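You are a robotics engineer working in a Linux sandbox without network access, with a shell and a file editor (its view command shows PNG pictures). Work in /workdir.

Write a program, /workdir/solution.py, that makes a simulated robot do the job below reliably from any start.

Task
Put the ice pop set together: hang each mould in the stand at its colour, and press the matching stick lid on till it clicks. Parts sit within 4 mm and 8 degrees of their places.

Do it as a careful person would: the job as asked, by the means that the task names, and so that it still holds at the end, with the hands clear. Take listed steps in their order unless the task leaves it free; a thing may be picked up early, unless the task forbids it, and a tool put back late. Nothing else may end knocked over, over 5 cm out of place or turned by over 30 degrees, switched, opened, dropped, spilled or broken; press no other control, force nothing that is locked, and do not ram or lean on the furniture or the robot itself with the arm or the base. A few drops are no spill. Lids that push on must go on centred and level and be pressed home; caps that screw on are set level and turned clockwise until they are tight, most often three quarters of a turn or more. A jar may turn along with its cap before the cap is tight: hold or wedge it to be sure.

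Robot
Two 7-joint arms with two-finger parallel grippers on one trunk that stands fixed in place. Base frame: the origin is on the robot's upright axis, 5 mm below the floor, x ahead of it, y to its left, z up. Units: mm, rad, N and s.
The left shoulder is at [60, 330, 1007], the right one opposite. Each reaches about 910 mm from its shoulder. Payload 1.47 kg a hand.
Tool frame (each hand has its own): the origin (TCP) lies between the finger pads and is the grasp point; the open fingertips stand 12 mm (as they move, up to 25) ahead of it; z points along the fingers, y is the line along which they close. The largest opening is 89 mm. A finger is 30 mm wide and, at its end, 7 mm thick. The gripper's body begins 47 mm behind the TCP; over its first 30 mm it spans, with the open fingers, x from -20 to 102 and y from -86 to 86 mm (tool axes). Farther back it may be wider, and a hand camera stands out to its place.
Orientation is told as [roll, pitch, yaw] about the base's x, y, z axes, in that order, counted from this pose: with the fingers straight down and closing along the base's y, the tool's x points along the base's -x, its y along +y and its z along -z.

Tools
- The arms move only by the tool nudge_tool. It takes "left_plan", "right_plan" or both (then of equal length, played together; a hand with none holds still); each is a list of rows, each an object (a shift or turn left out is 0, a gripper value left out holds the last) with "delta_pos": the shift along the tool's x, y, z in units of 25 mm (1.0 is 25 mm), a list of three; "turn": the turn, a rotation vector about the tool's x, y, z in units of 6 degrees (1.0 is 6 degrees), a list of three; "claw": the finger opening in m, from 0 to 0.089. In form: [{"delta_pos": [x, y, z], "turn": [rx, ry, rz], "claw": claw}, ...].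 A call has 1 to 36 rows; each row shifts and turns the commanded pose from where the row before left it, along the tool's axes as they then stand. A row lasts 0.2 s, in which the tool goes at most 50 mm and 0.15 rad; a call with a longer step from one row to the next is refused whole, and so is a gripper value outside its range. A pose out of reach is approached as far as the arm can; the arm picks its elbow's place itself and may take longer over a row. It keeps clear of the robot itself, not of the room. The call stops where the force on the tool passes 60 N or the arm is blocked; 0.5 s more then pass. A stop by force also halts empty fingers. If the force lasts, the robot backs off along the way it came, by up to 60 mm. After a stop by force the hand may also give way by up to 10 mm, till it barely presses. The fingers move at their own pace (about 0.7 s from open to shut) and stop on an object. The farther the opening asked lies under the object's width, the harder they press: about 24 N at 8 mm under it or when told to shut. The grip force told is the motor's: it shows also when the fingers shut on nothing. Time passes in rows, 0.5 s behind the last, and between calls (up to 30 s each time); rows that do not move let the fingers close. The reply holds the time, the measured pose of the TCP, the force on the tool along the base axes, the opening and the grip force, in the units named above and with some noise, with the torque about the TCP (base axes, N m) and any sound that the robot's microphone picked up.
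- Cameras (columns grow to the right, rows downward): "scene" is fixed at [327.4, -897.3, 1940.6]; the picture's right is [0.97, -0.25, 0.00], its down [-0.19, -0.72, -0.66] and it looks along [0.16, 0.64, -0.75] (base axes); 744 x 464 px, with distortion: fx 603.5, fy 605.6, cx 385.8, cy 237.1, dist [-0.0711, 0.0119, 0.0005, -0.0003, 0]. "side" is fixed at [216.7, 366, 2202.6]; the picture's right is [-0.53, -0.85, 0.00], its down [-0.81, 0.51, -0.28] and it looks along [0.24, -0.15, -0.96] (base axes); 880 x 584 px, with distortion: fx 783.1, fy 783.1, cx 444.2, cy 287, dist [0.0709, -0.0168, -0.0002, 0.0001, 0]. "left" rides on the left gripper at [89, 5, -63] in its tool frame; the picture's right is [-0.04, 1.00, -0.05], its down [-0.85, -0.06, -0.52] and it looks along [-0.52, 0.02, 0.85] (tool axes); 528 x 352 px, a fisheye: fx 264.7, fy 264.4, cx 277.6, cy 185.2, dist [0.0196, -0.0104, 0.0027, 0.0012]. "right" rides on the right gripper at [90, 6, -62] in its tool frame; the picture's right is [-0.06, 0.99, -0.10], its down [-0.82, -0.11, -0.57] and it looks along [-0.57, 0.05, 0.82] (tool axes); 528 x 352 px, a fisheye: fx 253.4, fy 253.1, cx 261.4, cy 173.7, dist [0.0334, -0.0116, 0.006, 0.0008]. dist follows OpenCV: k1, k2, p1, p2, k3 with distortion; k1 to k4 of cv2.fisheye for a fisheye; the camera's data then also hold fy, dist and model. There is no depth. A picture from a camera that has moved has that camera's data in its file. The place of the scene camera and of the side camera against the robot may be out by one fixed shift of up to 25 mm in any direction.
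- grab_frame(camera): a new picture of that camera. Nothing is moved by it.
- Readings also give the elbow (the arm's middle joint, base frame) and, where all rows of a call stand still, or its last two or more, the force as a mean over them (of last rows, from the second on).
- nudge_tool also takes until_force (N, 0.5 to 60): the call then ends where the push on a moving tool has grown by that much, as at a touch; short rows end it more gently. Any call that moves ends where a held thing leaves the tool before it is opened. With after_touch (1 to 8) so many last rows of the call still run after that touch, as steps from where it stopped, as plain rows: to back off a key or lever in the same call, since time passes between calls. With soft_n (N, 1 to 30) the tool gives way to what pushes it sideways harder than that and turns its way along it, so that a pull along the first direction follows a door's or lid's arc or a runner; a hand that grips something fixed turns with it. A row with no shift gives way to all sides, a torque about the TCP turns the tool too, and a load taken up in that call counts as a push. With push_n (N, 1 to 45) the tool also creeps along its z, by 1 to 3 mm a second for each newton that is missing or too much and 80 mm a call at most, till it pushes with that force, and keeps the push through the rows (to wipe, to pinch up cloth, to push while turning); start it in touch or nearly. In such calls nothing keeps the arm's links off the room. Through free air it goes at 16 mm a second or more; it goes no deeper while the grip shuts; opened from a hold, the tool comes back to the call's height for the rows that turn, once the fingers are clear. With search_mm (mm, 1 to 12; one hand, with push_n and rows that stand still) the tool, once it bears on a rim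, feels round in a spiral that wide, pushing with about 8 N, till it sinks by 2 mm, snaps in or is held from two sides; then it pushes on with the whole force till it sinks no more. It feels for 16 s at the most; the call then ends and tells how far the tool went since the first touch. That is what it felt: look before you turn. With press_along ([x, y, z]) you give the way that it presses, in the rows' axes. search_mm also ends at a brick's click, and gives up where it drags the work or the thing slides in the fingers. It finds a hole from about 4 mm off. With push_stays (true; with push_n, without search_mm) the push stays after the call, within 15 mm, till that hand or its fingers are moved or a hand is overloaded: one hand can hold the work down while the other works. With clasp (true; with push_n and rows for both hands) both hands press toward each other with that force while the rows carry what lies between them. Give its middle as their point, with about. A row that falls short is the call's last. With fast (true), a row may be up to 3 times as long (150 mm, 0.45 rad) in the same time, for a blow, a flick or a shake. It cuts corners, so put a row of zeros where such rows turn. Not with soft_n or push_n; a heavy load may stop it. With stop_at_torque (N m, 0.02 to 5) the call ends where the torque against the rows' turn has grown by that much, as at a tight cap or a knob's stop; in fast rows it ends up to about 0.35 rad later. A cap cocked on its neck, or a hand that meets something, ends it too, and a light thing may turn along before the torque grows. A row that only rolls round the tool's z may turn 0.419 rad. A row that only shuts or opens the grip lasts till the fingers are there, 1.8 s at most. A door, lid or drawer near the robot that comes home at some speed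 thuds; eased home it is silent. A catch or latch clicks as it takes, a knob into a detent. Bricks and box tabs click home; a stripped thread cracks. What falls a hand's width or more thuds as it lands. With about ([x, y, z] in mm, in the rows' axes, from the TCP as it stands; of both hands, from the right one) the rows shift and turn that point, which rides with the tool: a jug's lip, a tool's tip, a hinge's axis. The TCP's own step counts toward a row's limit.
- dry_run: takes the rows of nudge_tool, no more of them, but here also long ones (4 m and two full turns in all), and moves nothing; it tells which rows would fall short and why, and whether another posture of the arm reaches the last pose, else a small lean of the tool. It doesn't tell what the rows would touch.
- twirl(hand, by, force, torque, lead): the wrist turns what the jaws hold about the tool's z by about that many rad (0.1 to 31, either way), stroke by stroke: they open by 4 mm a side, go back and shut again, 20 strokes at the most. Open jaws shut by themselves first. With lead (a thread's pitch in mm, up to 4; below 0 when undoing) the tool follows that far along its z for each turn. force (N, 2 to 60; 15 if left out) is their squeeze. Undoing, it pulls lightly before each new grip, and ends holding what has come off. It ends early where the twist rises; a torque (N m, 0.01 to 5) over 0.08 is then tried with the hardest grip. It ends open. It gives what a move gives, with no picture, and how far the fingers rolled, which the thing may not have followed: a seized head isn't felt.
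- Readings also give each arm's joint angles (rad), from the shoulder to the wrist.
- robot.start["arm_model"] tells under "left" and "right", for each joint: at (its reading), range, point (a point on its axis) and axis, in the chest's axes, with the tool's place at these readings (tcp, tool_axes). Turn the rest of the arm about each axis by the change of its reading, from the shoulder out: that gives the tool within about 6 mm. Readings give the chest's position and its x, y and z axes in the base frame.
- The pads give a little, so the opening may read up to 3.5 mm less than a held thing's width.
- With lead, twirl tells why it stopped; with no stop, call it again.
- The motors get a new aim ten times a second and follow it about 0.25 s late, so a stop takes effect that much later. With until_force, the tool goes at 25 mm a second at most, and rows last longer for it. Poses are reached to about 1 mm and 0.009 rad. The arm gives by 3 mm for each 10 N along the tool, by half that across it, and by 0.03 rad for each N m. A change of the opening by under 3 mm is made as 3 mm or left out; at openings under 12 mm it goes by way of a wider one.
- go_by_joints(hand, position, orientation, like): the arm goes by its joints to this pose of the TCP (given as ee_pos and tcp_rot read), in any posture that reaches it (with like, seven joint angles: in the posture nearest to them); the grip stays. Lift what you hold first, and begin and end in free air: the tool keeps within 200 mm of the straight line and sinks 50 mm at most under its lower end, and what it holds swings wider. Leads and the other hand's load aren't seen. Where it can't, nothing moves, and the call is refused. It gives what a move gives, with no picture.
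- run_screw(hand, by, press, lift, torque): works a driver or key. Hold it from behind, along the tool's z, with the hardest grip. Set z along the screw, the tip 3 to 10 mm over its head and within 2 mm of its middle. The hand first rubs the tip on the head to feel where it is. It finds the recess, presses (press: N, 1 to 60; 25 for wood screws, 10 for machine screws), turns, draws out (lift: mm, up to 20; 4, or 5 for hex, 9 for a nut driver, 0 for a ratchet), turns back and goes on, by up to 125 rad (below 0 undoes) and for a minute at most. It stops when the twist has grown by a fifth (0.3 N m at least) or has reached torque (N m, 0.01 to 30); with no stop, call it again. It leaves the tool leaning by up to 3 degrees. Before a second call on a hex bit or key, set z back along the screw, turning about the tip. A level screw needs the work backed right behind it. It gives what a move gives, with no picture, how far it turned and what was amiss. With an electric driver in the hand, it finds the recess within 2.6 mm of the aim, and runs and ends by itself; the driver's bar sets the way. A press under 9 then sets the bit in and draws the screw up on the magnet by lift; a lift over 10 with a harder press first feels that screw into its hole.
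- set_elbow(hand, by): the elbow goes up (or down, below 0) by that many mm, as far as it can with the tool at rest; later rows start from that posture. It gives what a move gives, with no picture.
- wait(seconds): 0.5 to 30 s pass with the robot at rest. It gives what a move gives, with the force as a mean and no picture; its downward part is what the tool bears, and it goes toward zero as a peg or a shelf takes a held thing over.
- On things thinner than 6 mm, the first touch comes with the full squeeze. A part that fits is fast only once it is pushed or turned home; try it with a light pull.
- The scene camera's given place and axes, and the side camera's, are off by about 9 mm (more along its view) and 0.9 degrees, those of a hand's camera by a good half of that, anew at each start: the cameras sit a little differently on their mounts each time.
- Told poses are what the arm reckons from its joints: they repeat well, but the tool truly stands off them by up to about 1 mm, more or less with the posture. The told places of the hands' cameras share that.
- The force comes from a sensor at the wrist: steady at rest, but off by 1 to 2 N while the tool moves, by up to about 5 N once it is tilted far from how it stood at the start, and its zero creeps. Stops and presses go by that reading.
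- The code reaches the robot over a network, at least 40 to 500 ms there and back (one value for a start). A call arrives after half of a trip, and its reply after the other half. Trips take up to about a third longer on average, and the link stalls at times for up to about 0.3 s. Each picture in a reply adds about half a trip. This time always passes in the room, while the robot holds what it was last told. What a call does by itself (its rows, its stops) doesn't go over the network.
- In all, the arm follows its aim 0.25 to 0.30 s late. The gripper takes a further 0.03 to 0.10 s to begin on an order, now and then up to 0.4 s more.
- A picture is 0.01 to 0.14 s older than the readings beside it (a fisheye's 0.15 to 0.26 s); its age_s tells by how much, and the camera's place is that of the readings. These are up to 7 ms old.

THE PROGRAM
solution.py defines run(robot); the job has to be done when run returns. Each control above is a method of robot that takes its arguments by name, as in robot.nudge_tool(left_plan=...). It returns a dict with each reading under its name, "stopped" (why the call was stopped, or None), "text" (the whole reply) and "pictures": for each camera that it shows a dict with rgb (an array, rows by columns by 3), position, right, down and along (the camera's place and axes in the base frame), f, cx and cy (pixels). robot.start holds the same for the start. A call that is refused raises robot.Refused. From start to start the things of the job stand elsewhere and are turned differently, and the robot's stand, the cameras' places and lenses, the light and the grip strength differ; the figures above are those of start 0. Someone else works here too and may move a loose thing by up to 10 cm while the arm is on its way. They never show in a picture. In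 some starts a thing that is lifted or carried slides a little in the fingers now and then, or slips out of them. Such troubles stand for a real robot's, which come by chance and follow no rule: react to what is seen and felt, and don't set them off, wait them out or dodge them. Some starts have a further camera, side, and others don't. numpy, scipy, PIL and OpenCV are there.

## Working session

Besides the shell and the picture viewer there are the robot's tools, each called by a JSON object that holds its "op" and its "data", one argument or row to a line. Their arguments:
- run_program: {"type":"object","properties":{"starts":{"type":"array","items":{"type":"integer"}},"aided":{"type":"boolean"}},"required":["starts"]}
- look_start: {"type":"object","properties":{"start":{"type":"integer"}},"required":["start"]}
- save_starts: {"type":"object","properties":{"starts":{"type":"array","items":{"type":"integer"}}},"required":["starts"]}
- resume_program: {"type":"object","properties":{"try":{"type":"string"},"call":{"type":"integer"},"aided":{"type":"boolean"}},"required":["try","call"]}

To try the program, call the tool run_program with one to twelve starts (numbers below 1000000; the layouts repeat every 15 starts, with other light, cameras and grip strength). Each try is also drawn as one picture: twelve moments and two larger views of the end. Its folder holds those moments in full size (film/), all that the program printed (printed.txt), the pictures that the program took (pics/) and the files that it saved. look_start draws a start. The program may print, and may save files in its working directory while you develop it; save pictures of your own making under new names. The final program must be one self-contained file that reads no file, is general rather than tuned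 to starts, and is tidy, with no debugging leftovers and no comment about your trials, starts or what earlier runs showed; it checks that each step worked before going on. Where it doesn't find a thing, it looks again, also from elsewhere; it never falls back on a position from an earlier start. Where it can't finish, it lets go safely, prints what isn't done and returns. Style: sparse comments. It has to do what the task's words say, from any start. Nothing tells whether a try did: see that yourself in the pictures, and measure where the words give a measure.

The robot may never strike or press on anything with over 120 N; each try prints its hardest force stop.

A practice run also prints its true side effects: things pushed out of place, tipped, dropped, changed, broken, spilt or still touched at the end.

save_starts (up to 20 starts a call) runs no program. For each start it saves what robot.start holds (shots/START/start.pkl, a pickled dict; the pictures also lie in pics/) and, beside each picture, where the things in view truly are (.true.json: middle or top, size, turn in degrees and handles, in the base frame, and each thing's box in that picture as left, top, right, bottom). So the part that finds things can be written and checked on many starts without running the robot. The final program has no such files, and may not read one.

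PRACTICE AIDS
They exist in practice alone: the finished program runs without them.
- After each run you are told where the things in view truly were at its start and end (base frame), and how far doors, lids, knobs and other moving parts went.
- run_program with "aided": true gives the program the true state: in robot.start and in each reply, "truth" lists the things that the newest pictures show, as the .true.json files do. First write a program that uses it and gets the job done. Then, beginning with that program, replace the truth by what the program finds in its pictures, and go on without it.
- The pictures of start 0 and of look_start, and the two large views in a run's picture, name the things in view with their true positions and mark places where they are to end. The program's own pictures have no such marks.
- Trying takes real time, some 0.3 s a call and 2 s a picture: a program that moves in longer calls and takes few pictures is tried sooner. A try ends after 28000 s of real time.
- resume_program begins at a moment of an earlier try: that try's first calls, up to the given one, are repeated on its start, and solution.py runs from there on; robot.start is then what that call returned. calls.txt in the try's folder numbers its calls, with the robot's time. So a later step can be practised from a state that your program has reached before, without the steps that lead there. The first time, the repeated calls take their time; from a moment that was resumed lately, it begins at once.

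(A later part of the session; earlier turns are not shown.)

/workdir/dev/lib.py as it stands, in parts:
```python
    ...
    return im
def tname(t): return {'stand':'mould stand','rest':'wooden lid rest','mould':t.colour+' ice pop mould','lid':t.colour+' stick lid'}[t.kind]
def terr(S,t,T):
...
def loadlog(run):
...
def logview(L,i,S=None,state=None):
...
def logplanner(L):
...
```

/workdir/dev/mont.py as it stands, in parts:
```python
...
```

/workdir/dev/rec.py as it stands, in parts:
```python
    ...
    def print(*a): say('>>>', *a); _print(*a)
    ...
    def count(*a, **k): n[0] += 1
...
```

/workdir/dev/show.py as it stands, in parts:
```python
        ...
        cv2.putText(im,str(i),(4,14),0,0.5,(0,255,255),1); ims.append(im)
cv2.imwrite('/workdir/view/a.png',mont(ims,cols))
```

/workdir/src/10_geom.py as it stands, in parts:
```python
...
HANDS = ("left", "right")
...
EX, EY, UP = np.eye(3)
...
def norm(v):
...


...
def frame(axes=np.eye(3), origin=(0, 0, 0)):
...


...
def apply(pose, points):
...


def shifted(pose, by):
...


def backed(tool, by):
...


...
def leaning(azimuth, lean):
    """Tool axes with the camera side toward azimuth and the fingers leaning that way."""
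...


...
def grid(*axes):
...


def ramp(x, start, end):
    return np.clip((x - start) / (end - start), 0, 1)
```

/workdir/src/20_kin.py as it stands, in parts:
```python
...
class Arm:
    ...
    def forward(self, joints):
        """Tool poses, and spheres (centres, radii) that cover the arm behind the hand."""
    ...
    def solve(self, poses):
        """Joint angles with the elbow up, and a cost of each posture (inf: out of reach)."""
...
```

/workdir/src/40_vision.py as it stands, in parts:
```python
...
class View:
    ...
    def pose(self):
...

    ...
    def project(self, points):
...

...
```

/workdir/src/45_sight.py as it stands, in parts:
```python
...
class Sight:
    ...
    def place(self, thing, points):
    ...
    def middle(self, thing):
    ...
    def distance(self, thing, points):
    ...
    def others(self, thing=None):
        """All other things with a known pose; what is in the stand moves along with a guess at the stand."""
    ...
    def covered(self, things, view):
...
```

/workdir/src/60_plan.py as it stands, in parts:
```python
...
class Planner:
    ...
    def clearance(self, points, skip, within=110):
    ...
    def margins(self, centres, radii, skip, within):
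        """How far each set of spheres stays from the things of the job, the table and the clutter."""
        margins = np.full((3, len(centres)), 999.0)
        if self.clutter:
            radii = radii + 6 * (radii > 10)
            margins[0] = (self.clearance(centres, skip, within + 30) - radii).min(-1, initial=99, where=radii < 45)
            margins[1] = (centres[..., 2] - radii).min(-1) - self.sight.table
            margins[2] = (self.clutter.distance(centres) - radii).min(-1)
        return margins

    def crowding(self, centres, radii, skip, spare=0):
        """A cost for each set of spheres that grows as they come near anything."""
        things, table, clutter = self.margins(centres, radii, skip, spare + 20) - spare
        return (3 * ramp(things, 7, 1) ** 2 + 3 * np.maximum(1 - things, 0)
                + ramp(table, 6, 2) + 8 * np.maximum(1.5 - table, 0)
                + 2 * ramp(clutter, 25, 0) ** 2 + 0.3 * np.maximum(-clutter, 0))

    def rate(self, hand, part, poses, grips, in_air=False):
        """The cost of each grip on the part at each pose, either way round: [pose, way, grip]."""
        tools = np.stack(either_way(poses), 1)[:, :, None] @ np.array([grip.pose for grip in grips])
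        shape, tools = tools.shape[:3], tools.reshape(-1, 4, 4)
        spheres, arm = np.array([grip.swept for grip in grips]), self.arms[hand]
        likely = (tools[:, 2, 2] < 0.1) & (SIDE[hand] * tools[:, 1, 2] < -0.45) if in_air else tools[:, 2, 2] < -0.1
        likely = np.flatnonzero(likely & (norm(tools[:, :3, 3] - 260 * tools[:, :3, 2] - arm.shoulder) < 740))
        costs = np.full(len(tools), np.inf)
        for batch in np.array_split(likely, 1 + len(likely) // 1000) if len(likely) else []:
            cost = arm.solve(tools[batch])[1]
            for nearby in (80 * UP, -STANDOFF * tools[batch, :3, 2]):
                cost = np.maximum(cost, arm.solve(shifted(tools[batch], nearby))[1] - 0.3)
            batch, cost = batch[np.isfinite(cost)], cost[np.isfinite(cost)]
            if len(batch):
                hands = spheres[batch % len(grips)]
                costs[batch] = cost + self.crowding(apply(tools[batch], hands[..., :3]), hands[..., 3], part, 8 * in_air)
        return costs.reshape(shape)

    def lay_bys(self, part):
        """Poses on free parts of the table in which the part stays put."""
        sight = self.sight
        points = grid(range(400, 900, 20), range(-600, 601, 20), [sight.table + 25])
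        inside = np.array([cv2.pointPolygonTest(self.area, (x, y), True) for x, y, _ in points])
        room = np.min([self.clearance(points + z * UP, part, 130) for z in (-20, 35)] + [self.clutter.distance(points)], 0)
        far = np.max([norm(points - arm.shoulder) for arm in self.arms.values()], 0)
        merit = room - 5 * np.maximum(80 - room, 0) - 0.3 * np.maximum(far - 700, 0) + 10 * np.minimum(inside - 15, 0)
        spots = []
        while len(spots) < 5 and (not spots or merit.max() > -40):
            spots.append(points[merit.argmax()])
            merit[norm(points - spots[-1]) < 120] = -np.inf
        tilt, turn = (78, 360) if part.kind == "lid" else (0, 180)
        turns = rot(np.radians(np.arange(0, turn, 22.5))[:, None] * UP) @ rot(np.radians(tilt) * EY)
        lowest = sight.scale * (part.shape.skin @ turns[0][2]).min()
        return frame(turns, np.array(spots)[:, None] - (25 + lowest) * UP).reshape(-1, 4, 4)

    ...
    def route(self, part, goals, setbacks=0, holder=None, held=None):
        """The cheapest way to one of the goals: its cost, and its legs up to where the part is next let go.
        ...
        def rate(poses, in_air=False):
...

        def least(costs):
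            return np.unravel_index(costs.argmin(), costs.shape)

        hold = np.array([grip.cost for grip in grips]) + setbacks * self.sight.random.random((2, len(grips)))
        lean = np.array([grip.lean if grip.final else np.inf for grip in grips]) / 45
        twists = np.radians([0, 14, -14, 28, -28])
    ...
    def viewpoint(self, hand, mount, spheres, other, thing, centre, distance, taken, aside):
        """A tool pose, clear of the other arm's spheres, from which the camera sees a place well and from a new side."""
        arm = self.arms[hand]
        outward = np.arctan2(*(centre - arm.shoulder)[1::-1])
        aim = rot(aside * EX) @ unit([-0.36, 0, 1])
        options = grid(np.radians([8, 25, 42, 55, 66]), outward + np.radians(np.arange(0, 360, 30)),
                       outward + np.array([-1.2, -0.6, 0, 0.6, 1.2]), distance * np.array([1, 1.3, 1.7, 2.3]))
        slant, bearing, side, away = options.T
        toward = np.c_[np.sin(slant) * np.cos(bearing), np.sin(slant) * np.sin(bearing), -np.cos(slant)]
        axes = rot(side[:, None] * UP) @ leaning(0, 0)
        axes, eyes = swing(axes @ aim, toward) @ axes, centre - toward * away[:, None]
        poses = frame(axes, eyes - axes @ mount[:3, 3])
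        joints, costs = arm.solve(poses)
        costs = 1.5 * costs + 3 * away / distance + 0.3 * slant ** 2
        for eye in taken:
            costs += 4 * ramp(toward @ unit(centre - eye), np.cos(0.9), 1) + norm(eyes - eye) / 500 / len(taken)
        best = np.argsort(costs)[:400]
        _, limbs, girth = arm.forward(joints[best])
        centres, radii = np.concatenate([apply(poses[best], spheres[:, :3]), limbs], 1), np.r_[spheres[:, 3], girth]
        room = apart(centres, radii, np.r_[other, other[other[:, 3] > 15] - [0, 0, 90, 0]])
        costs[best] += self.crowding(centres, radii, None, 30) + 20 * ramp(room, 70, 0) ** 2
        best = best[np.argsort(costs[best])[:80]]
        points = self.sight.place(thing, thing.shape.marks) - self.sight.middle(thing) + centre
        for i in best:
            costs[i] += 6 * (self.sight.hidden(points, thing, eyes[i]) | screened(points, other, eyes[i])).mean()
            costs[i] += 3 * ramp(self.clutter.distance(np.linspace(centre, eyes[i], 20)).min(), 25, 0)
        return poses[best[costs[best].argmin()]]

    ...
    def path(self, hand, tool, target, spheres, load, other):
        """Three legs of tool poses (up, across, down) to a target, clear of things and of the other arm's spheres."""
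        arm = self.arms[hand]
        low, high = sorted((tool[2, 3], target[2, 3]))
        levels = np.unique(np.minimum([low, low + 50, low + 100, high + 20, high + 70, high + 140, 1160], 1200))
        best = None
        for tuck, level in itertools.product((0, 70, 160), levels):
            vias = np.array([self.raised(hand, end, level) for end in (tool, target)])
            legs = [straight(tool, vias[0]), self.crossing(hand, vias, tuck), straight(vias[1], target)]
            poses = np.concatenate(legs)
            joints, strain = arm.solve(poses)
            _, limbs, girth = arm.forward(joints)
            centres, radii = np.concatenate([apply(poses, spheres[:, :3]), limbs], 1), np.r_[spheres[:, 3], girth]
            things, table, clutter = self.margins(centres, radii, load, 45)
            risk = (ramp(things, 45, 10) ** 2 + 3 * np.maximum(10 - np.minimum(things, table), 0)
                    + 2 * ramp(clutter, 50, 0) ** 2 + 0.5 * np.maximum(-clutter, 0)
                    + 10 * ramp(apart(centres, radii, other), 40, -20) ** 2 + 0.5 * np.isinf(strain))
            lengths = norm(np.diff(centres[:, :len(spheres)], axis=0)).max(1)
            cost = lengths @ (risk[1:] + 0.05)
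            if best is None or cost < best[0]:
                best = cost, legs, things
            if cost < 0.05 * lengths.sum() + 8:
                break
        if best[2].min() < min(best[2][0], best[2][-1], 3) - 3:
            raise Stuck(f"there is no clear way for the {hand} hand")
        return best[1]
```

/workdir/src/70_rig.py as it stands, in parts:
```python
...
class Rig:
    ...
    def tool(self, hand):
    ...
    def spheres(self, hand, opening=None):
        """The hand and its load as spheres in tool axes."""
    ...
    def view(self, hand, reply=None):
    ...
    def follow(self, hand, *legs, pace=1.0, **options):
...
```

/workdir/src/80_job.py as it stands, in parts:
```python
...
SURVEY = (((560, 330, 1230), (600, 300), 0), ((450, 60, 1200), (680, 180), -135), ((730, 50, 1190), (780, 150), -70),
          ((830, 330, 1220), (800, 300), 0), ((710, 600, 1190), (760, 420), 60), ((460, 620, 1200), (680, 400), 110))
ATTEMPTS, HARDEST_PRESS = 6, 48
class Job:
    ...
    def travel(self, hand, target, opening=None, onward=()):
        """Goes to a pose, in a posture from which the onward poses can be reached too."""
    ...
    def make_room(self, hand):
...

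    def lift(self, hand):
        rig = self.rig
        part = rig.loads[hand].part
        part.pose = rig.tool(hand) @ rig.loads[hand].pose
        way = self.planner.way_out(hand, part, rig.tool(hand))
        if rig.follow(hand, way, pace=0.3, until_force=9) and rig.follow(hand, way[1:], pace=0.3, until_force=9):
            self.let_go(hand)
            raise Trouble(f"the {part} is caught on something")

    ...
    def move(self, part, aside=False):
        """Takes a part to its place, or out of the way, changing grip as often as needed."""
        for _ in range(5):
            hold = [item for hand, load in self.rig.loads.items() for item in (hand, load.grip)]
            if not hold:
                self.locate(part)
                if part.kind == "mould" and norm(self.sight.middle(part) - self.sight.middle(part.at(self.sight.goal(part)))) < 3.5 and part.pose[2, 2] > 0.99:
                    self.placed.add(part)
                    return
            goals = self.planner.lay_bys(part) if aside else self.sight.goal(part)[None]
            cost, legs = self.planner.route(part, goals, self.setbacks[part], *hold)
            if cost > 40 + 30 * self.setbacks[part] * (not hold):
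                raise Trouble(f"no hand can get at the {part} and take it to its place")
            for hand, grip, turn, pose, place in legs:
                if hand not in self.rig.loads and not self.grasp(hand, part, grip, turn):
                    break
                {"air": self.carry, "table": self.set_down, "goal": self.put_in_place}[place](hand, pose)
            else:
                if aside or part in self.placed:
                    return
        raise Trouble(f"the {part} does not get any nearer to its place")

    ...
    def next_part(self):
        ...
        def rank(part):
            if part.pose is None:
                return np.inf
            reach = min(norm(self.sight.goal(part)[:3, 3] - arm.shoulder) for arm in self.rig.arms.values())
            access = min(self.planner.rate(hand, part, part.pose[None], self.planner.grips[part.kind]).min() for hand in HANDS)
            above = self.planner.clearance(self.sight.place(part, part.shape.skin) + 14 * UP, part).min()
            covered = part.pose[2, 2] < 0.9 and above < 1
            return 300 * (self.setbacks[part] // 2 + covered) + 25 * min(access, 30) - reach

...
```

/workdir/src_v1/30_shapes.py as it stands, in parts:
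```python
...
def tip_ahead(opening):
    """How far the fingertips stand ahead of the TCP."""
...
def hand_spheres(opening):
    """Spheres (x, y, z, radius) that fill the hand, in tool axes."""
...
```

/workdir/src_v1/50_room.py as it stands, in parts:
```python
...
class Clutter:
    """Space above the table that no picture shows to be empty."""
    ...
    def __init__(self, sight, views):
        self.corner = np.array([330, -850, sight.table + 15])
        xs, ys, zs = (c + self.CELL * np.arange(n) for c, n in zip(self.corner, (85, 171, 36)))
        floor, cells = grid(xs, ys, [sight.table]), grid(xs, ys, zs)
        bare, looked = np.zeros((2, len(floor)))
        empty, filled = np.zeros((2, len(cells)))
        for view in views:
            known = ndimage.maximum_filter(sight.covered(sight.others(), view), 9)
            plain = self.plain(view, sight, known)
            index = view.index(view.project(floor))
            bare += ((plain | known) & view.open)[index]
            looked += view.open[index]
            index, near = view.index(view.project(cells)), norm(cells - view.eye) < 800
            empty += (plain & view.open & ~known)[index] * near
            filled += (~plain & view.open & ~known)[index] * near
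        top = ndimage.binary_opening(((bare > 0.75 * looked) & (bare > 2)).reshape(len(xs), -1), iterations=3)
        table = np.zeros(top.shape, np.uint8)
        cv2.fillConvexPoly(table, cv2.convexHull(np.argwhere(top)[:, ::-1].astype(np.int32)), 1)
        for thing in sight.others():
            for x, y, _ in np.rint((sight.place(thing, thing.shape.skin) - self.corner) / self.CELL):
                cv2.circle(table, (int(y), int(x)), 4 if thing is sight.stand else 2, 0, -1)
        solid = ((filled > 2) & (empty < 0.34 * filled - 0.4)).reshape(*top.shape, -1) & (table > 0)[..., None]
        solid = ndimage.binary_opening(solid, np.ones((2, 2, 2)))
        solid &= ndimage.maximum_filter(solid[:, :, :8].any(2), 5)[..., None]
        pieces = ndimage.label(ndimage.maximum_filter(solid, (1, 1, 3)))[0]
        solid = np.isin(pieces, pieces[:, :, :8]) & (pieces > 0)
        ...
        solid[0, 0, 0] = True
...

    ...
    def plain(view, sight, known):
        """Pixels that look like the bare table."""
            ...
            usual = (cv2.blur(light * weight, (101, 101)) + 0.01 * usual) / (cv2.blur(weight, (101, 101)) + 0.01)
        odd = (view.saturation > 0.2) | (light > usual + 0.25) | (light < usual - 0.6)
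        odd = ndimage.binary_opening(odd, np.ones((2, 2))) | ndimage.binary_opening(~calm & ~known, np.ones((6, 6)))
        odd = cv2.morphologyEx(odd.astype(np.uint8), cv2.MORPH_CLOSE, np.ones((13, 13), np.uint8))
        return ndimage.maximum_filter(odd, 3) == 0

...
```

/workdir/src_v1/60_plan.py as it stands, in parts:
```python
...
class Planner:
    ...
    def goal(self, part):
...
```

```bash
cd /workdir && export OMP_NUM_THREADS=1; cat > dev/t_clut.py <<'E'
from lib import *
ims=[]
for run in sys.argv[1:]:
    L=loadlog(run); P=logplanner(L); S=P.sight; C=P.clutter
    H=(C.field<=0).sum(2)*10+15*((C.field<=0).any(2))
    im=cv2.applyColorMap(np.clip(H*255/330,0,255).astype(np.uint8),cv2.COLORMAP_JET)[::-1,::-1]; im=cv2.resize(im,None,fx=2.5,fy=2.5,interpolation=0)
    T={}
    for e in L['pics'][:18]: T.update(e['truth'])
    px=lambda p:(int((860-p[1])/4),int((1180-p[0])/4))
    for n,t in T.items():
        if any(k in n for k in('mould','stick lid','lid rest')): cv2.circle(im,px(t['centre']),2,(255,255,255),-1); continue
        c=np.array(t['centre'],float)
        if not(330<c[0]<1150 and abs(c[1])<850 and c[2]>S.table): continue
        top=2*c[2]-S.table; i,j=np.rint((c[:2]-C.corner[:2])/10).astype(int)
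        print(run,n,c,'height',round(top-S.table),'map',H[max(i-3,0):i+4,max(j-3,0):j+4].max(),'dist of top',C.distance(np.array([[*c[:2],top]])))
        cv2.circle(im,px(c),8,(255,255,255),1)
    cv2.putText(im,run,(4,14),0,.5,(255,255,255)); ims.append(im)
    for h in HANDS:
        A=P.arms[h]; q=np.array([m[h][1] for n,m in L['moves']]); tl=np.array([m[h][0] for n,m in L['moves']])
        _,c,r=A.forward(q); _,c2,_=A.forward(A.solve(tl)[0]); d=(C.distance(c)-r); k=d.min(1).argmin()
        if d.min()<30: print('   ',h,'call',L['moves'][k][0],'real limbs',d[k].round(),'model',(C.distance(c2)-r)[k].round())
cv2.imwrite('/workdir/view/a.png',np.vstack([np.hstack((ims+[0*ims[0]]*2)[i:i+3]) for i in range(0,len(ims),3)]))
E
cd dev && python3 t_clut.py 011_start117 011_start113 011_start112 011_start114 011_start115 011_start116 011_start118 011_start119 010_start107 010_start108 010_start109 010_start110
```

```text
011_start117 peach tin [930. -70. 791.] height 114 map 175 dist of top [-42.56]
011_start117 leaflet [1055.  302.  870.] height 272 map 295 dist of top [-14.21]
011_start117 returnable bottle [457. 666. 873.] height 278 map 0 dist of top [286.31]
011_start117 mate tea box [ 714. -402.  799.] height 130 map 195 dist of top [-33.06]
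011_start113 returnable bottle [707. 538. 869.] height 278 map 305 dist of top [-12.32]
011_start113 leaflet [1017.  147.  861.] height 262 map 285 dist of top [-11.54]
    right call 1900 real limbs [434. 339. 243. 169. 126.  80.  34.  17.  33.] model [444. 360. 274. 220. 164.  96.  39.  18.  24.]
011_start112 dish soap bottle [783. 382. 842.] height 190 map 215 dist of top [-14.14]
011_start112 cashew soda can [ 895. -183.  807.] height 120 map 175 dist of top [-25.31]
011_start112 leaflet [1082.   21.  878.] height 262 map 295 dist of top [-16.61]
011_start114 milk caramel jar [ 508. -346.  800.] height 119 map 125 dist of top [14.77]
011_start114 plastic beaker [840. -94. 793.] height 105 map 155 dist of top [-36.1]
011_start114 leaflet [1060. -189.  866.] height 251 map 315 dist of top [1.65]
011_start115 milk caramel jar [ 514. -571.  792.] height 120 map 0 dist of top [350.27]
011_start115 leaflet [1009. -159.  858.] height 252 map 275 dist of top [8.]
011_start116 leaflet [1051.  177.  870.] height 249 map 285 dist of top [-11.98]
011_start116 pepper seedling [ 772. -464.  807.] height 123 map 165 dist of top [-21.7]
011_start116 cashew soda can [ 913. -186.  806.] height 121 map 155 dist of top [-18.87]
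011_start118 pepper seedling [767. 116. 798.] height 122 map 155 dist of top [-23.73]
011_start118 dish soap bottle [888. 144. 831.] height 188 map 375 dist of top [-24.26]
011_start118 leaflet [1038.  -73.  866.] height 258 map 305 dist of top [-3.52]
011_start118 long-life milk carton [ 891. -414.  836.] height 198 map 245 dist of top [-20.84]
011_start119 leaflet [1048.  124.  866.] height 252 map 325 dist of top [17.34]
011_start119 long-life milk carton [ 891. -216.  841.] height 202 map 375 dist of top [-52.32]
    left call 547 real limbs [323. 287. 277. 235. 189. 132.  65.  13. -21.] model [323. 282. 272. 225. 179. 114.  47.  -4. -52.]
010_start107 lid [733. 490. 852.] height 214 map 45 dist of top [180.02]
010_start107 coarse salt jar [733. 490. 800.] height 110 map 45 dist of top [77.58]
010_start107 pepper seedling [ 708. -191.  806.] height 122 map 165 dist of top [-22.39]
010_start107 leaflet [1045.    8.  872.] height 254 map 375 dist of top [-80.64]
010_start107 black scrap pail [ 746. -500.  828.] height 166 map 285 dist of top [-72.48]
010_start108 plastic beaker [716. 559. 799.] height 101 map 175 dist of top [-36.05]
010_start108 leaflet [965. 364. 872.] height 247 map 325 dist of top [-18.49]
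    left call 302 real limbs [379. 319. 270. 221. 173. 119.  60.  20.   6.] model [376. 322. 271. 211. 165. 111.  52.  11.  -1.]
010_start109 leaflet [1035.    1.  867.] height 250 map 375 dist of top [-44.04]
    left call 174 real limbs [350. 324. 331. 282. 236. 174.  97.  37. -16.] model [351. 326. 334. 284. 238. 174.  96.  35. -19.]
010_start110 peach tin [ 662. -361.  807.] height 113 map 175 dist of top [-24.72]
010_start110 leaflet [1037. -183.  891.] height 281 map 145 dist of top [106.74]
```

View /workdir/view/a.png

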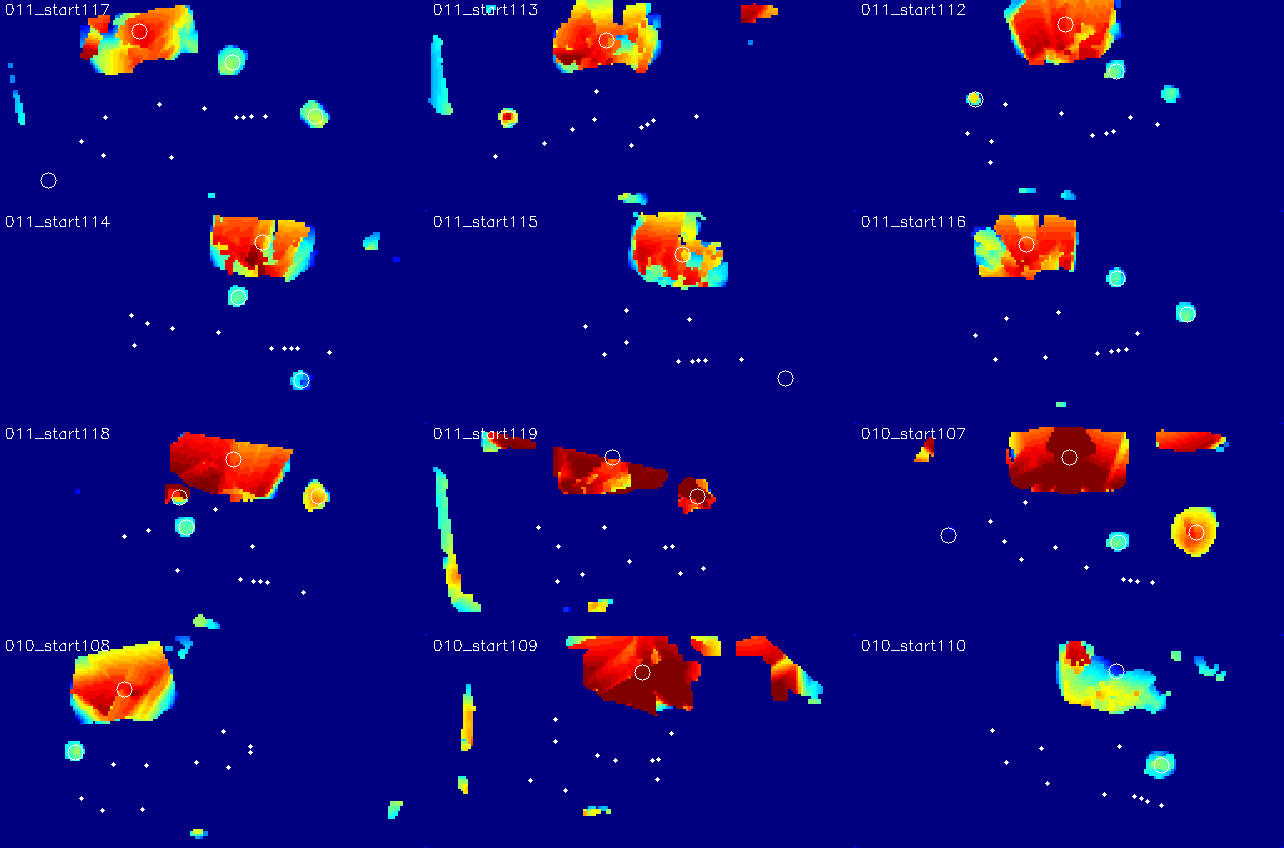

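```bash
cd /workdir/dev && export OMP_NUM_THREADS=1; cat > t_clut2.py <<'E'
from lib import *
rows=[]
for run,ids,c in (('011_start117',range(1,7),[457,666,873]),('011_start115',range(7,13),[514,-571,792]),('010_start107',range(1,7),[733,490,800])):
    L=loadlog(run); S,_=logview(L,19); row=[]
    for i in ids:
        v=logview(L,i,S)[1]; known=ndimage.maximum_filter(S.covered(S.others(),v),9); pl=Clutter.plain(v,S,known)
        im=np.clip(v.rgb[...,::-1]*1.3,0,255).astype(np.uint8).copy(); im[~pl&ndimage.maximum_filter(pl,5)]=(0,255,255); im[~v.open,0]=140
        for z in (S.table,c[2],2*c[2]-S.table): cv2.circle(im,tuple(np.rint(v.project(np.array([*c[:2],z]))).clip(-999,999).astype(int)),5,(0,0,255),-1)
        row.append(cv2.resize(im,(330,220)))
    rows.append([row[k] for k in (0,3,4,5)])
cv2.imwrite('/workdir/view/a.png',np.vstack([np.hstack(r) for r in rows]))
E
python3 t_clut2.py
```

```text
(no output)
```

View /workdir/view/a.png

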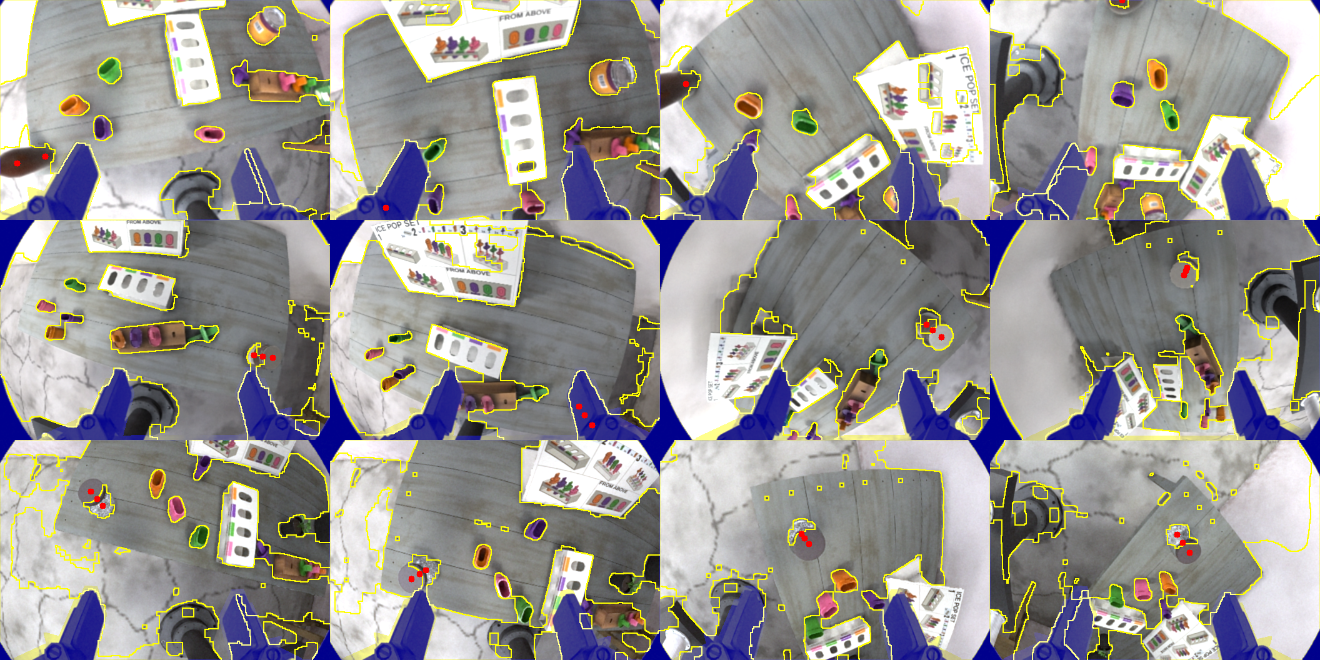

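```bash
cd /workdir && export OMP_NUM_THREADS=1; sed -n 1,75p src/40_vision.py
```

```text
# ---------------------------------------------------------------- pictures

# hue from, hue to (degrees), least saturation
HUES = {"orange": (3, 39, 0.53), "purple": (248, 298, 0.2), "green": (88, 142, 0.22),
        "pink": (-45, 1, 0.24), "wood": (8, 42, 0.2)}


class View:
    """One picture of a hand camera, split up by colour."""

    def __init__(self, picture, hand, tool, opening, offsets):
        self.hand, self.tool, self.offsets = hand, tool, offsets
        axes = Rotation.from_matrix(np.stack([picture[k] for k in ("right", "down", "along")], 1))
        self.told = frame(axes.as_matrix(), picture["position"])
        self.focal, self.centre = np.array([picture["f"], picture["fy"]]), np.array([picture["cx"], picture["cy"]])
        self.lens = np.r_[picture["dist"][3::-1], 1]
        raw = cv2.GaussianBlur(picture["rgb"].astype(np.float32), (0, 0), 0.6)
        self.open = self.unblocked(raw, opening)
        sample = raw[::3, ::3][self.open[::3, ::3]] + 1
        for spread in (1, 0.1):
            shares = sample / sample.mean(1, keepdims=True)
            cast = np.median(shares, 0)
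            sample = sample[abs(shares - cast).max(1) <= max(spread, abs(shares - cast).max(1).min())]
        self.rgb = (raw / np.median(sample / sample.mean(1, keepdims=True), 0)).astype(np.float32)
        hue = (cv2.cvtColor(self.rgb / 255, cv2.COLOR_RGB2HSV)[..., 0] + 60) % 360 - 60
        self.grey = self.rgb.mean(2)
        self.saturation = np.ptp(self.rgb, axis=2) / (self.rgb.max(2) + 12)
        self.masks = {name: (hue > a) & (hue < b) & (self.saturation > s) for name, (a, b, s) in HUES.items()}
        self.hue = hue
        red, green, blue = cv2.split(self.rgb)
        shiny = ndimage.binary_opening((hue > 10) & (red > 1.42 * green + 5), np.ones((3, 3)))
        self.masks["orange"] |= (hue > 3) & (hue < 39) & ((red > 2.6 * blue + 4) | shiny)
        # pale orange looks like wood, but only fringes an orange part
        broad = ndimage.maximum_filter(ndimage.minimum_filter(self.masks["wood"] & ~self.masks["orange"], 7), 15)
        fringe = ndimage.maximum_filter(ndimage.minimum_filter(self.masks["orange"], 2), 11) & ~broad
        self.masks["orange"] |= self.masks["wood"] & (self.saturation > 0.26) & fringe
        self.masks["wood"] = ndimage.binary_opening(self.masks["wood"] & ~self.masks["orange"], np.ones((3, 3)))
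        self.masks["label"] = np.any([self.masks[c] for c in COLOURS], 0)
        self.masks["coloured"] = self.masks["label"] | self.masks["wood"]
        self.masks["white"] = (self.saturation < 0.15) & (self.grey > 1.4 * np.percentile(sample.mean(1), 35))
        self.fields = {}

    @property
    def pose(self):
        return self.told @ self.offsets[self.hand]

    @property
    def eye(self):
        return self.pose[:3, 3]

    def unblocked(self, raw, opening):
        """Where neither the hand nor the edge of the lens is in the way."""
        rows, columns = np.indices(raw.shape[:2])
        corner = np.hypot(columns - raw.shape[1] / 2, rows - raw.shape[0] / 2) > 0.45 * raw.shape[1]
        blocked = (corner & (raw.max(2) < 6)).astype(np.uint8)
        y, tip = opening / 2, tip_ahead(opening)
        finger = [grid([-15, 15], [y, y + 7], [tip, tip - 44]), grid([-10, 10], [y + 7, y + 13], [tip - 8, tip - 50]),
                  np.r_[grid([-16, 16], [y + 3, y + 18], [tip - 39]), grid([-16, 16], [12, 30], [-76])],
                  np.r_[grid([-8, 8], [y + 18], [tip - 40]), grid([-8, 8], [35, y + 46], [tip - 66, tip - 80])]]
        for box in finger + [box * [1, -1, 1] for box in finger] + [grid([-22, 22], range(-52, 53, 13), [-46, -70])]:
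            pixels = self.project(apply(self.tool, box)).astype(np.int32)
            cv2.fillConvexPoly(blocked, cv2.convexHull(pixels), 1)
        blocked = cv2.dilate(blocked, np.ones((5, 5), np.uint8)) > 0
        if np.allclose(self.offsets[self.hand], np.eye(4)):
            blocked = ndimage.maximum_filter(blocked, 25)
        blocked[[0, -1]] = blocked[:, [0, -1]] = True
        return ~blocked

    def block(self, spheres):
        height, width = self.open.shape
        rays = self.rays(grid(np.arange(0.5, height, 2), np.arange(0.5, width, 2))[:, ::-1]).astype(np.float32)
        centres = self.local(spheres[:, :3])
        hit = rays @ unit(centres).T.astype(np.float32) > np.sqrt(1 - np.minimum(spheres[:, 3] / norm(centres), 0.9) ** 2)
        self.open &= ~hit.any(1).reshape(height // 2, -1).repeat(2, 0).repeat(2, 1)
```

```bash
cd /workdir && export OMP_NUM_THREADS=1; cp -r src src_v2; python3 - <<'E'
p='src/50_room.py'; s=open(p).read()
s=s.replace('''astype(np.int32)), 1)
''','''astype(np.int32)), 1)
        table = ndimage.maximum_filter(table, (1, 25))
''')
s=s.replace('''        odd = (view.saturation > 0.2) |''','''        shades = np.log(cv2.blur(view.rgb, (5, 5)) + 10)
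        tint = (shades[..., 0] + shades[..., 2]) / 2 - shades[..., 1]
        tinged = abs(tint - np.median(tint[beside] if beside.sum() > 500 else tint)) > 0.045
        odd = ndimage.binary_opening(tinged & calm, np.ones((7, 7))) | (view.saturation > 0.2) |''')
open(p,'w').write(s)
E
cd dev; python3 t_clut.py 011_start117 011_start113 011_start112 011_start114 011_start115 011_start116 011_start118 011_start119 010_start107 010_start108 010_start109 010_start110 | grep -E "jar|bottle| lid|call"
```

```text
011_start117 returnable bottle [457. 666. 873.] height 278 map 165 dist of top [124.11]
    left call 110 real limbs [423. 343. 275. 219. 160. 108.  52.  16. -15.] model [425. 347. 287. 241. 182. 117.  60.  17. -19.]
011_start113 returnable bottle [707. 538. 869.] height 278 map 305 dist of top [-12.32]
    right call 1900 real limbs [434. 339. 243. 169. 126.  80.  34.  17.  33.] model [444. 360. 274. 220. 164.  96.  39.  18.  24.]
011_start112 dish soap bottle [783. 382. 842.] height 190 map 215 dist of top [-14.14]
011_start114 milk caramel jar [ 508. -346.  800.] height 119 map 125 dist of top [14.77]
011_start115 milk caramel jar [ 514. -571.  792.] height 120 map 0 dist of top [350.27]
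011_start118 dish soap bottle [888. 144. 831.] height 188 map 375 dist of top [-24.26]
    left call 548 real limbs [335. 295. 284. 239. 192. 134.  71.  27.  -6.] model [336. 292. 280. 231. 185. 118.  50.  -3. -40.]
010_start107 lid [733. 490. 852.] height 214 map 165 dist of top [59.13]
010_start107 coarse salt jar [733. 490. 800.] height 110 map 165 dist of top [-33.99]
    left call 302 real limbs [379. 319. 270. 221. 173. 119.  60.  20.   6.] model [376. 322. 271. 211. 165. 111.  52.  11.  -1.]
    left call 174 real limbs [340. 315. 323. 275. 229. 168.  91.  32. -22.] model [341. 316. 325. 276. 230. 167.  90.  30. -23.]
```

View /workdir/view/a.png

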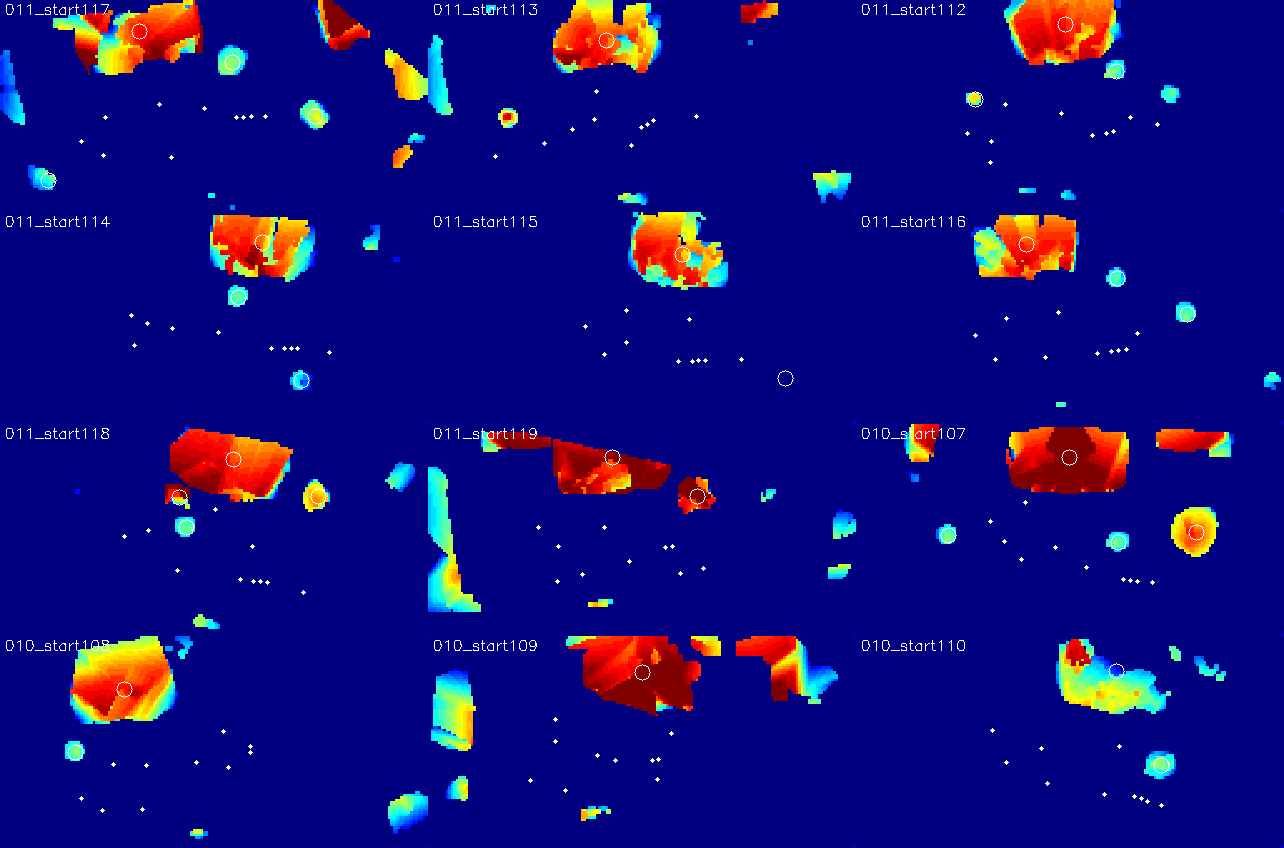

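```bash
cd /workdir && export OMP_NUM_THREADS=1; python3 - <<'E'
def sub(p,*pairs):
    s=open(p).read()
    for a,b in pairs:
        assert s.count(a)==1,(p,a); s=s.replace(a,b)
    open(p,'w').write(s)
sub('src/50_room.py',('''        odd = ndimage.binary_opening(tinged & calm, np.ones((7, 7))) | (view.saturation > 0.2) | (light > usual + 0.25) | (light < usual - 0.6)
''','''        odd = (view.saturation > 0.2) | (light > usual + 0.25) | (light < usual - 0.6)
        odd |= ndimage.binary_opening(tinged & calm, np.ones((7, 7)))
'''),("> 0.045","> 0.035"))
sub('src/60_plan.py',
('''            margins[0] = (self.clearance(centres, skip, within + 30) - radii).min(-1, initial=99, where=radii < 45)
            margins[1] = (centres[..., 2] - radii).min(-1) - self.sight.table
''','''            slim = np.minimum(radii, 25 + radii / 2)
            margins[0] = (self.clearance(centres, skip, within + slim[..., None]) - slim).min(-1)
            margins[1] = (centres[..., 2] - slim).min(-1) - self.sight.table
'''),
('''    def crowding(self, centres, radii, skip, spare=0):''','''    def with_arm(self, hand, tools, joints, spheres):
        """Centres and radii of the spheres of a hand at tool poses, and of the arm behind it."""
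        _, limbs, girth = self.arms[hand].forward(joints)
        girth = np.broadcast_to(girth, spheres.shape[:-2] + girth.shape)
        return np.concatenate([apply(tools, spheres[..., :3]), limbs], 1), np.concatenate([spheres[..., 3], girth], -1)

    def crowding(self, centres, radii, skip, spare=0):'''),
('''            cost = arm.solve(tools[batch])[1]
''','''            joints, cost = arm.solve(tools[batch])
'''),
('''            batch, cost = batch[np.isfinite(cost)], cost[np.isfinite(cost)]
            if len(batch):
                hands = spheres[batch % len(grips)]
                costs[batch] = cost + self.crowding(apply(tools[batch], hands[..., :3]), hands[..., 3], part, 8 * in_air)
        return costs.reshape(shape)
''','''            batch, joints, cost = (values[np.isfinite(cost)] for values in (batch, joints, cost))
            if len(batch):
                body = self.with_arm(hand, tools[batch], joints, spheres[batch % len(grips)])
                costs[batch] = cost + self.crowding(*body, part, 8 * in_air)
        return costs.reshape(shape)

    def access(self, part, poses):
        """The cost of the best grip on a part at each pose."""
        return np.min([self.rate(hand, part, poses, self.grips[part.kind]) for hand in HANDS], (0, 2, 3))

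    def inside(self, points):
        """How far points lie within the patch of table on which the set stood."""
        return np.array([cv2.pointPolygonTest(self.area, (x, y), True) for x, y, _ in points])

    def drag(self, part):
        """A hand, its pose with the fingertips on a lying part, and a shift that draws the part into the open."""
        sight = self.sight
        skin, heart = sight.place(part, part.shape.skin), sight.place(part, part.shape.heart[None])[0]
        bearing, length = grid(np.radians(np.arange(0, 360, 22.5)), [45, 75, 110]).T
        shifts = length[:, None] * np.c_[np.cos(bearing), np.sin(bearing), 0 * bearing]
        trail = skin + np.linspace(0 * shifts, shifts, 9)[1:, :, None]
        rubs = ramp(np.minimum(self.clearance(trail, part), self.clutter.distance(trail) - 5).min(2), 8, -8) ** 2
        shift = shifts[np.argmin(15 * rubs.sum(0) + np.minimum(self.access(part, shifted(part.pose, 0.75 * shifts)), 30)
                                 + length / 100 + 0.1 * np.maximum(-self.inside(heart + shifts), 0))]
        spot = skin[(skin[:, 2] - 0.5 * norm((skin - heart)[:, :2])).argmax()]
        options = np.radians(grid(range(0, 360, 20), range(-60, 61, 20)))
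        axes = np.array([leaning(*option) for option in options])
        tools = frame(axes, spot + 15 * np.sign(options[:, 1:]) * axes[..., 0] - tip_ahead(0) * axes[..., 2])
        costs = np.tile(abs(options[:, 1]), (2, 1))
        for cost, hand in zip(costs, HANDS):
            for poses in (tools, shifted(backed(tools, 30), 20 * UP), shifted(tools, shift / 2), shifted(tools, shift)):
                joints, strain = self.arms[hand].solve(poses)
                cost += (strain + self.crowding(*self.with_arm(hand, poses, joints, hand_spheres(0)), part, 3)) / 2
        if costs.min() > 15:
            return None
        h, best = least(costs)
        return HANDS[h], tools[best], shift
'''),
('''        inside = np.array([cv2.pointPolygonTest(self.area, (x, y), True) for x, y, _ in points])
        room =''','''        room ='''),
('''0.3 * np.maximum(far - 700, 0) + 10 * np.minimum(inside - 15, 0)
''','''0.3 * np.maximum(far - 700, 0)
        merit += 10 * np.minimum(self.inside(points) - 15, 0)
'''),
('''        def least(costs):
            return np.unravel_index(costs.argmin(), costs.shape)

''',''),
('''        _, limbs, girth = arm.forward(joints[best])
        centres, radii = np.concatenate([apply(poses[best], spheres[:, :3]), limbs], 1), np.r_[spheres[:, 3], girth]
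''','''        centres, radii = self.with_arm(hand, poses[best], joints[best], spheres)
'''),
('''            _, limbs, girth = arm.forward(joints)
            centres, radii = np.concatenate([apply(poses, spheres[:, :3]), limbs], 1), np.r_[spheres[:, 3], girth]
''','''            centres, radii = self.with_arm(hand, poses, joints, spheres)
'''))
sub('src/10_geom.py',('''def ramp(''','''def least(costs):
    return np.unravel_index(costs.argmin(), costs.shape)


def ramp('''))
sub('src/80_job.py',
('''          ((830, 330, 1220), (800, 300), 0), ((710, 600, 1190), (760, 420), 60), ((460, 620, 1200), (680, 400), 110))''',
'''          ((830, 330, 1220), (800, 300), 0), ((710, 600, 1190), (760, 420), 60), ((700, 440, 1200), (500, 600), 100),
          ((480, 350, 1200), (500, 620), 80), ((460, 620, 1200), (680, 400), 110))'''),
('''    def lift(self, hand):''','''    def draw_out(self, part, hand, tool, shift):
        """Slides a lying part over the table under the fingertips."""
        rig = self.rig
        self.make_room(hand)
        self.travel(hand, shifted(backed(tool, 30), 20 * UP), 0, [tool, shifted(tool, shift)])
        if not rig.follow(hand, [shifted(tool, 8 * UP)], pace=0.12, until_force=4):
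            rig.follow(hand, [shifted(tool, -5 * UP)], pace=0.04, until_force=2)
            pressed = shifted(rig.tool(hand), -3 * UP)
            rig.follow(hand, [pressed], [shifted(pressed, shift)], pace=0.1, until_force=12)
            part.pose = shifted(part.pose, shift)
        rig.follow(hand, [shifted(backed(rig.tool(hand), 30), 20 * UP)], pace=0.4)

    def lift(self, hand):'''),
('''                if part.kind == "mould" and norm(self.sight.middle(part) - self.sight.middle(part.at(self.sight.goal(part)))) < 3.5 and part.pose[2, 2] > 0.99:
                    self.placed.add(part)
                    return
            goals = self.planner.lay_bys(part) if aside else self.sight.goal(part)[None]
            cost, legs = self.planner.route(part, goals, self.setbacks[part], *hold)
''','''                astray = norm(sight.middle(part) - sight.middle(part.at(sight.goal(part))))
                if part.kind == "mould" and astray < 3.5 and part.pose[2, 2] > 0.99:
                    self.placed.add(part)
                    return
            goals = planner.lay_bys(part) if aside else sight.goal(part)[None]
            cost, legs = planner.route(part, goals, self.setbacks[part], *hold)
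            hand, grip, turn = legs[0][:3]
            lying = not hold and sight.middle(part)[2] < sight.table + 33
            if lying and planner.rate(hand, part, part.pose[None] @ turn, [grip])[0, 0, 0] > 7:
                drag = planner.drag(part)
                if drag:
                    self.draw_out(part, *drag)
                    continue
'''),
('''changing grip as often as needed."""
''','''changing grip as often as needed."""
        sight, planner = self.sight, self.planner
'''),
('''            access = min(self.planner.rate(hand, part, part.pose[None], self.planner.grips[part.kind]).min() for hand in HANDS)
''','''            access = self.planner.access(part, part.pose[None])[0]
'''))
E
cat > dev/sub.py <<'E'
def sub(p,*pairs):
    s=open('/workdir/src/'+p).read()
    for a,b in pairs:
        assert s.count(a)==1,(p,s.count(a),a); s=s.replace(a,b)
    open('/workdir/src/'+p,'w').write(s)
E
dev/build.sh dev; cat dev/t_plan.py; grep -n "def nearness" -A8 src/40_vision.py
```

```text
1981 solution.py
exec(open('/workdir/dev/lib.py').read())
for s in sys.argv[1:]:
    D,S=loadfit(s); V=[mkview(e,S) for e in D['log'] if e['tag']=='survey']
    P=Planner(S,{h:Arm(D['start'],h) for h in HANDS}); P.prepare(V); out=[]; t0=time.time()
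    far=lambda t:-min(norm(S.goal(t)[:3,3]-a.shoulder) for a in P.arms.values())
    for t in sorted(S.moulds.values(),key=far)+sorted(S.lids.values(),key=far):
        d=''
        for k in range(4):
            c,legs=P.route(t,S.goal(t)[None])
            d+=f"({c:.1f})"+'>'.join(l[0][0]+gname(l[1]) for l in legs); t.pose=legs[-1][3]
            if legs[-1][4]=='goal': break
        out.append(t.colour[:2]+d)
    print(s,round(time.time()-t0),' '.join(out[:4]),'|',' '.join(out[4:]))
101:    def nearness(self, colour):
102-        """Distance in pixels to the nearest pixel of a colour."""
103-        if colour not in self.fields:
104-            self.fields[colour] = cv2.distanceTransform((~self.masks[colour]).astype(np.uint8), cv2.DIST_L2, 3)
105-        return self.fields[colour]
106-
107-    def edges(self, points, tangents, colour, span):
108-        """Looks across an outline for where a colour ends.
109-
```

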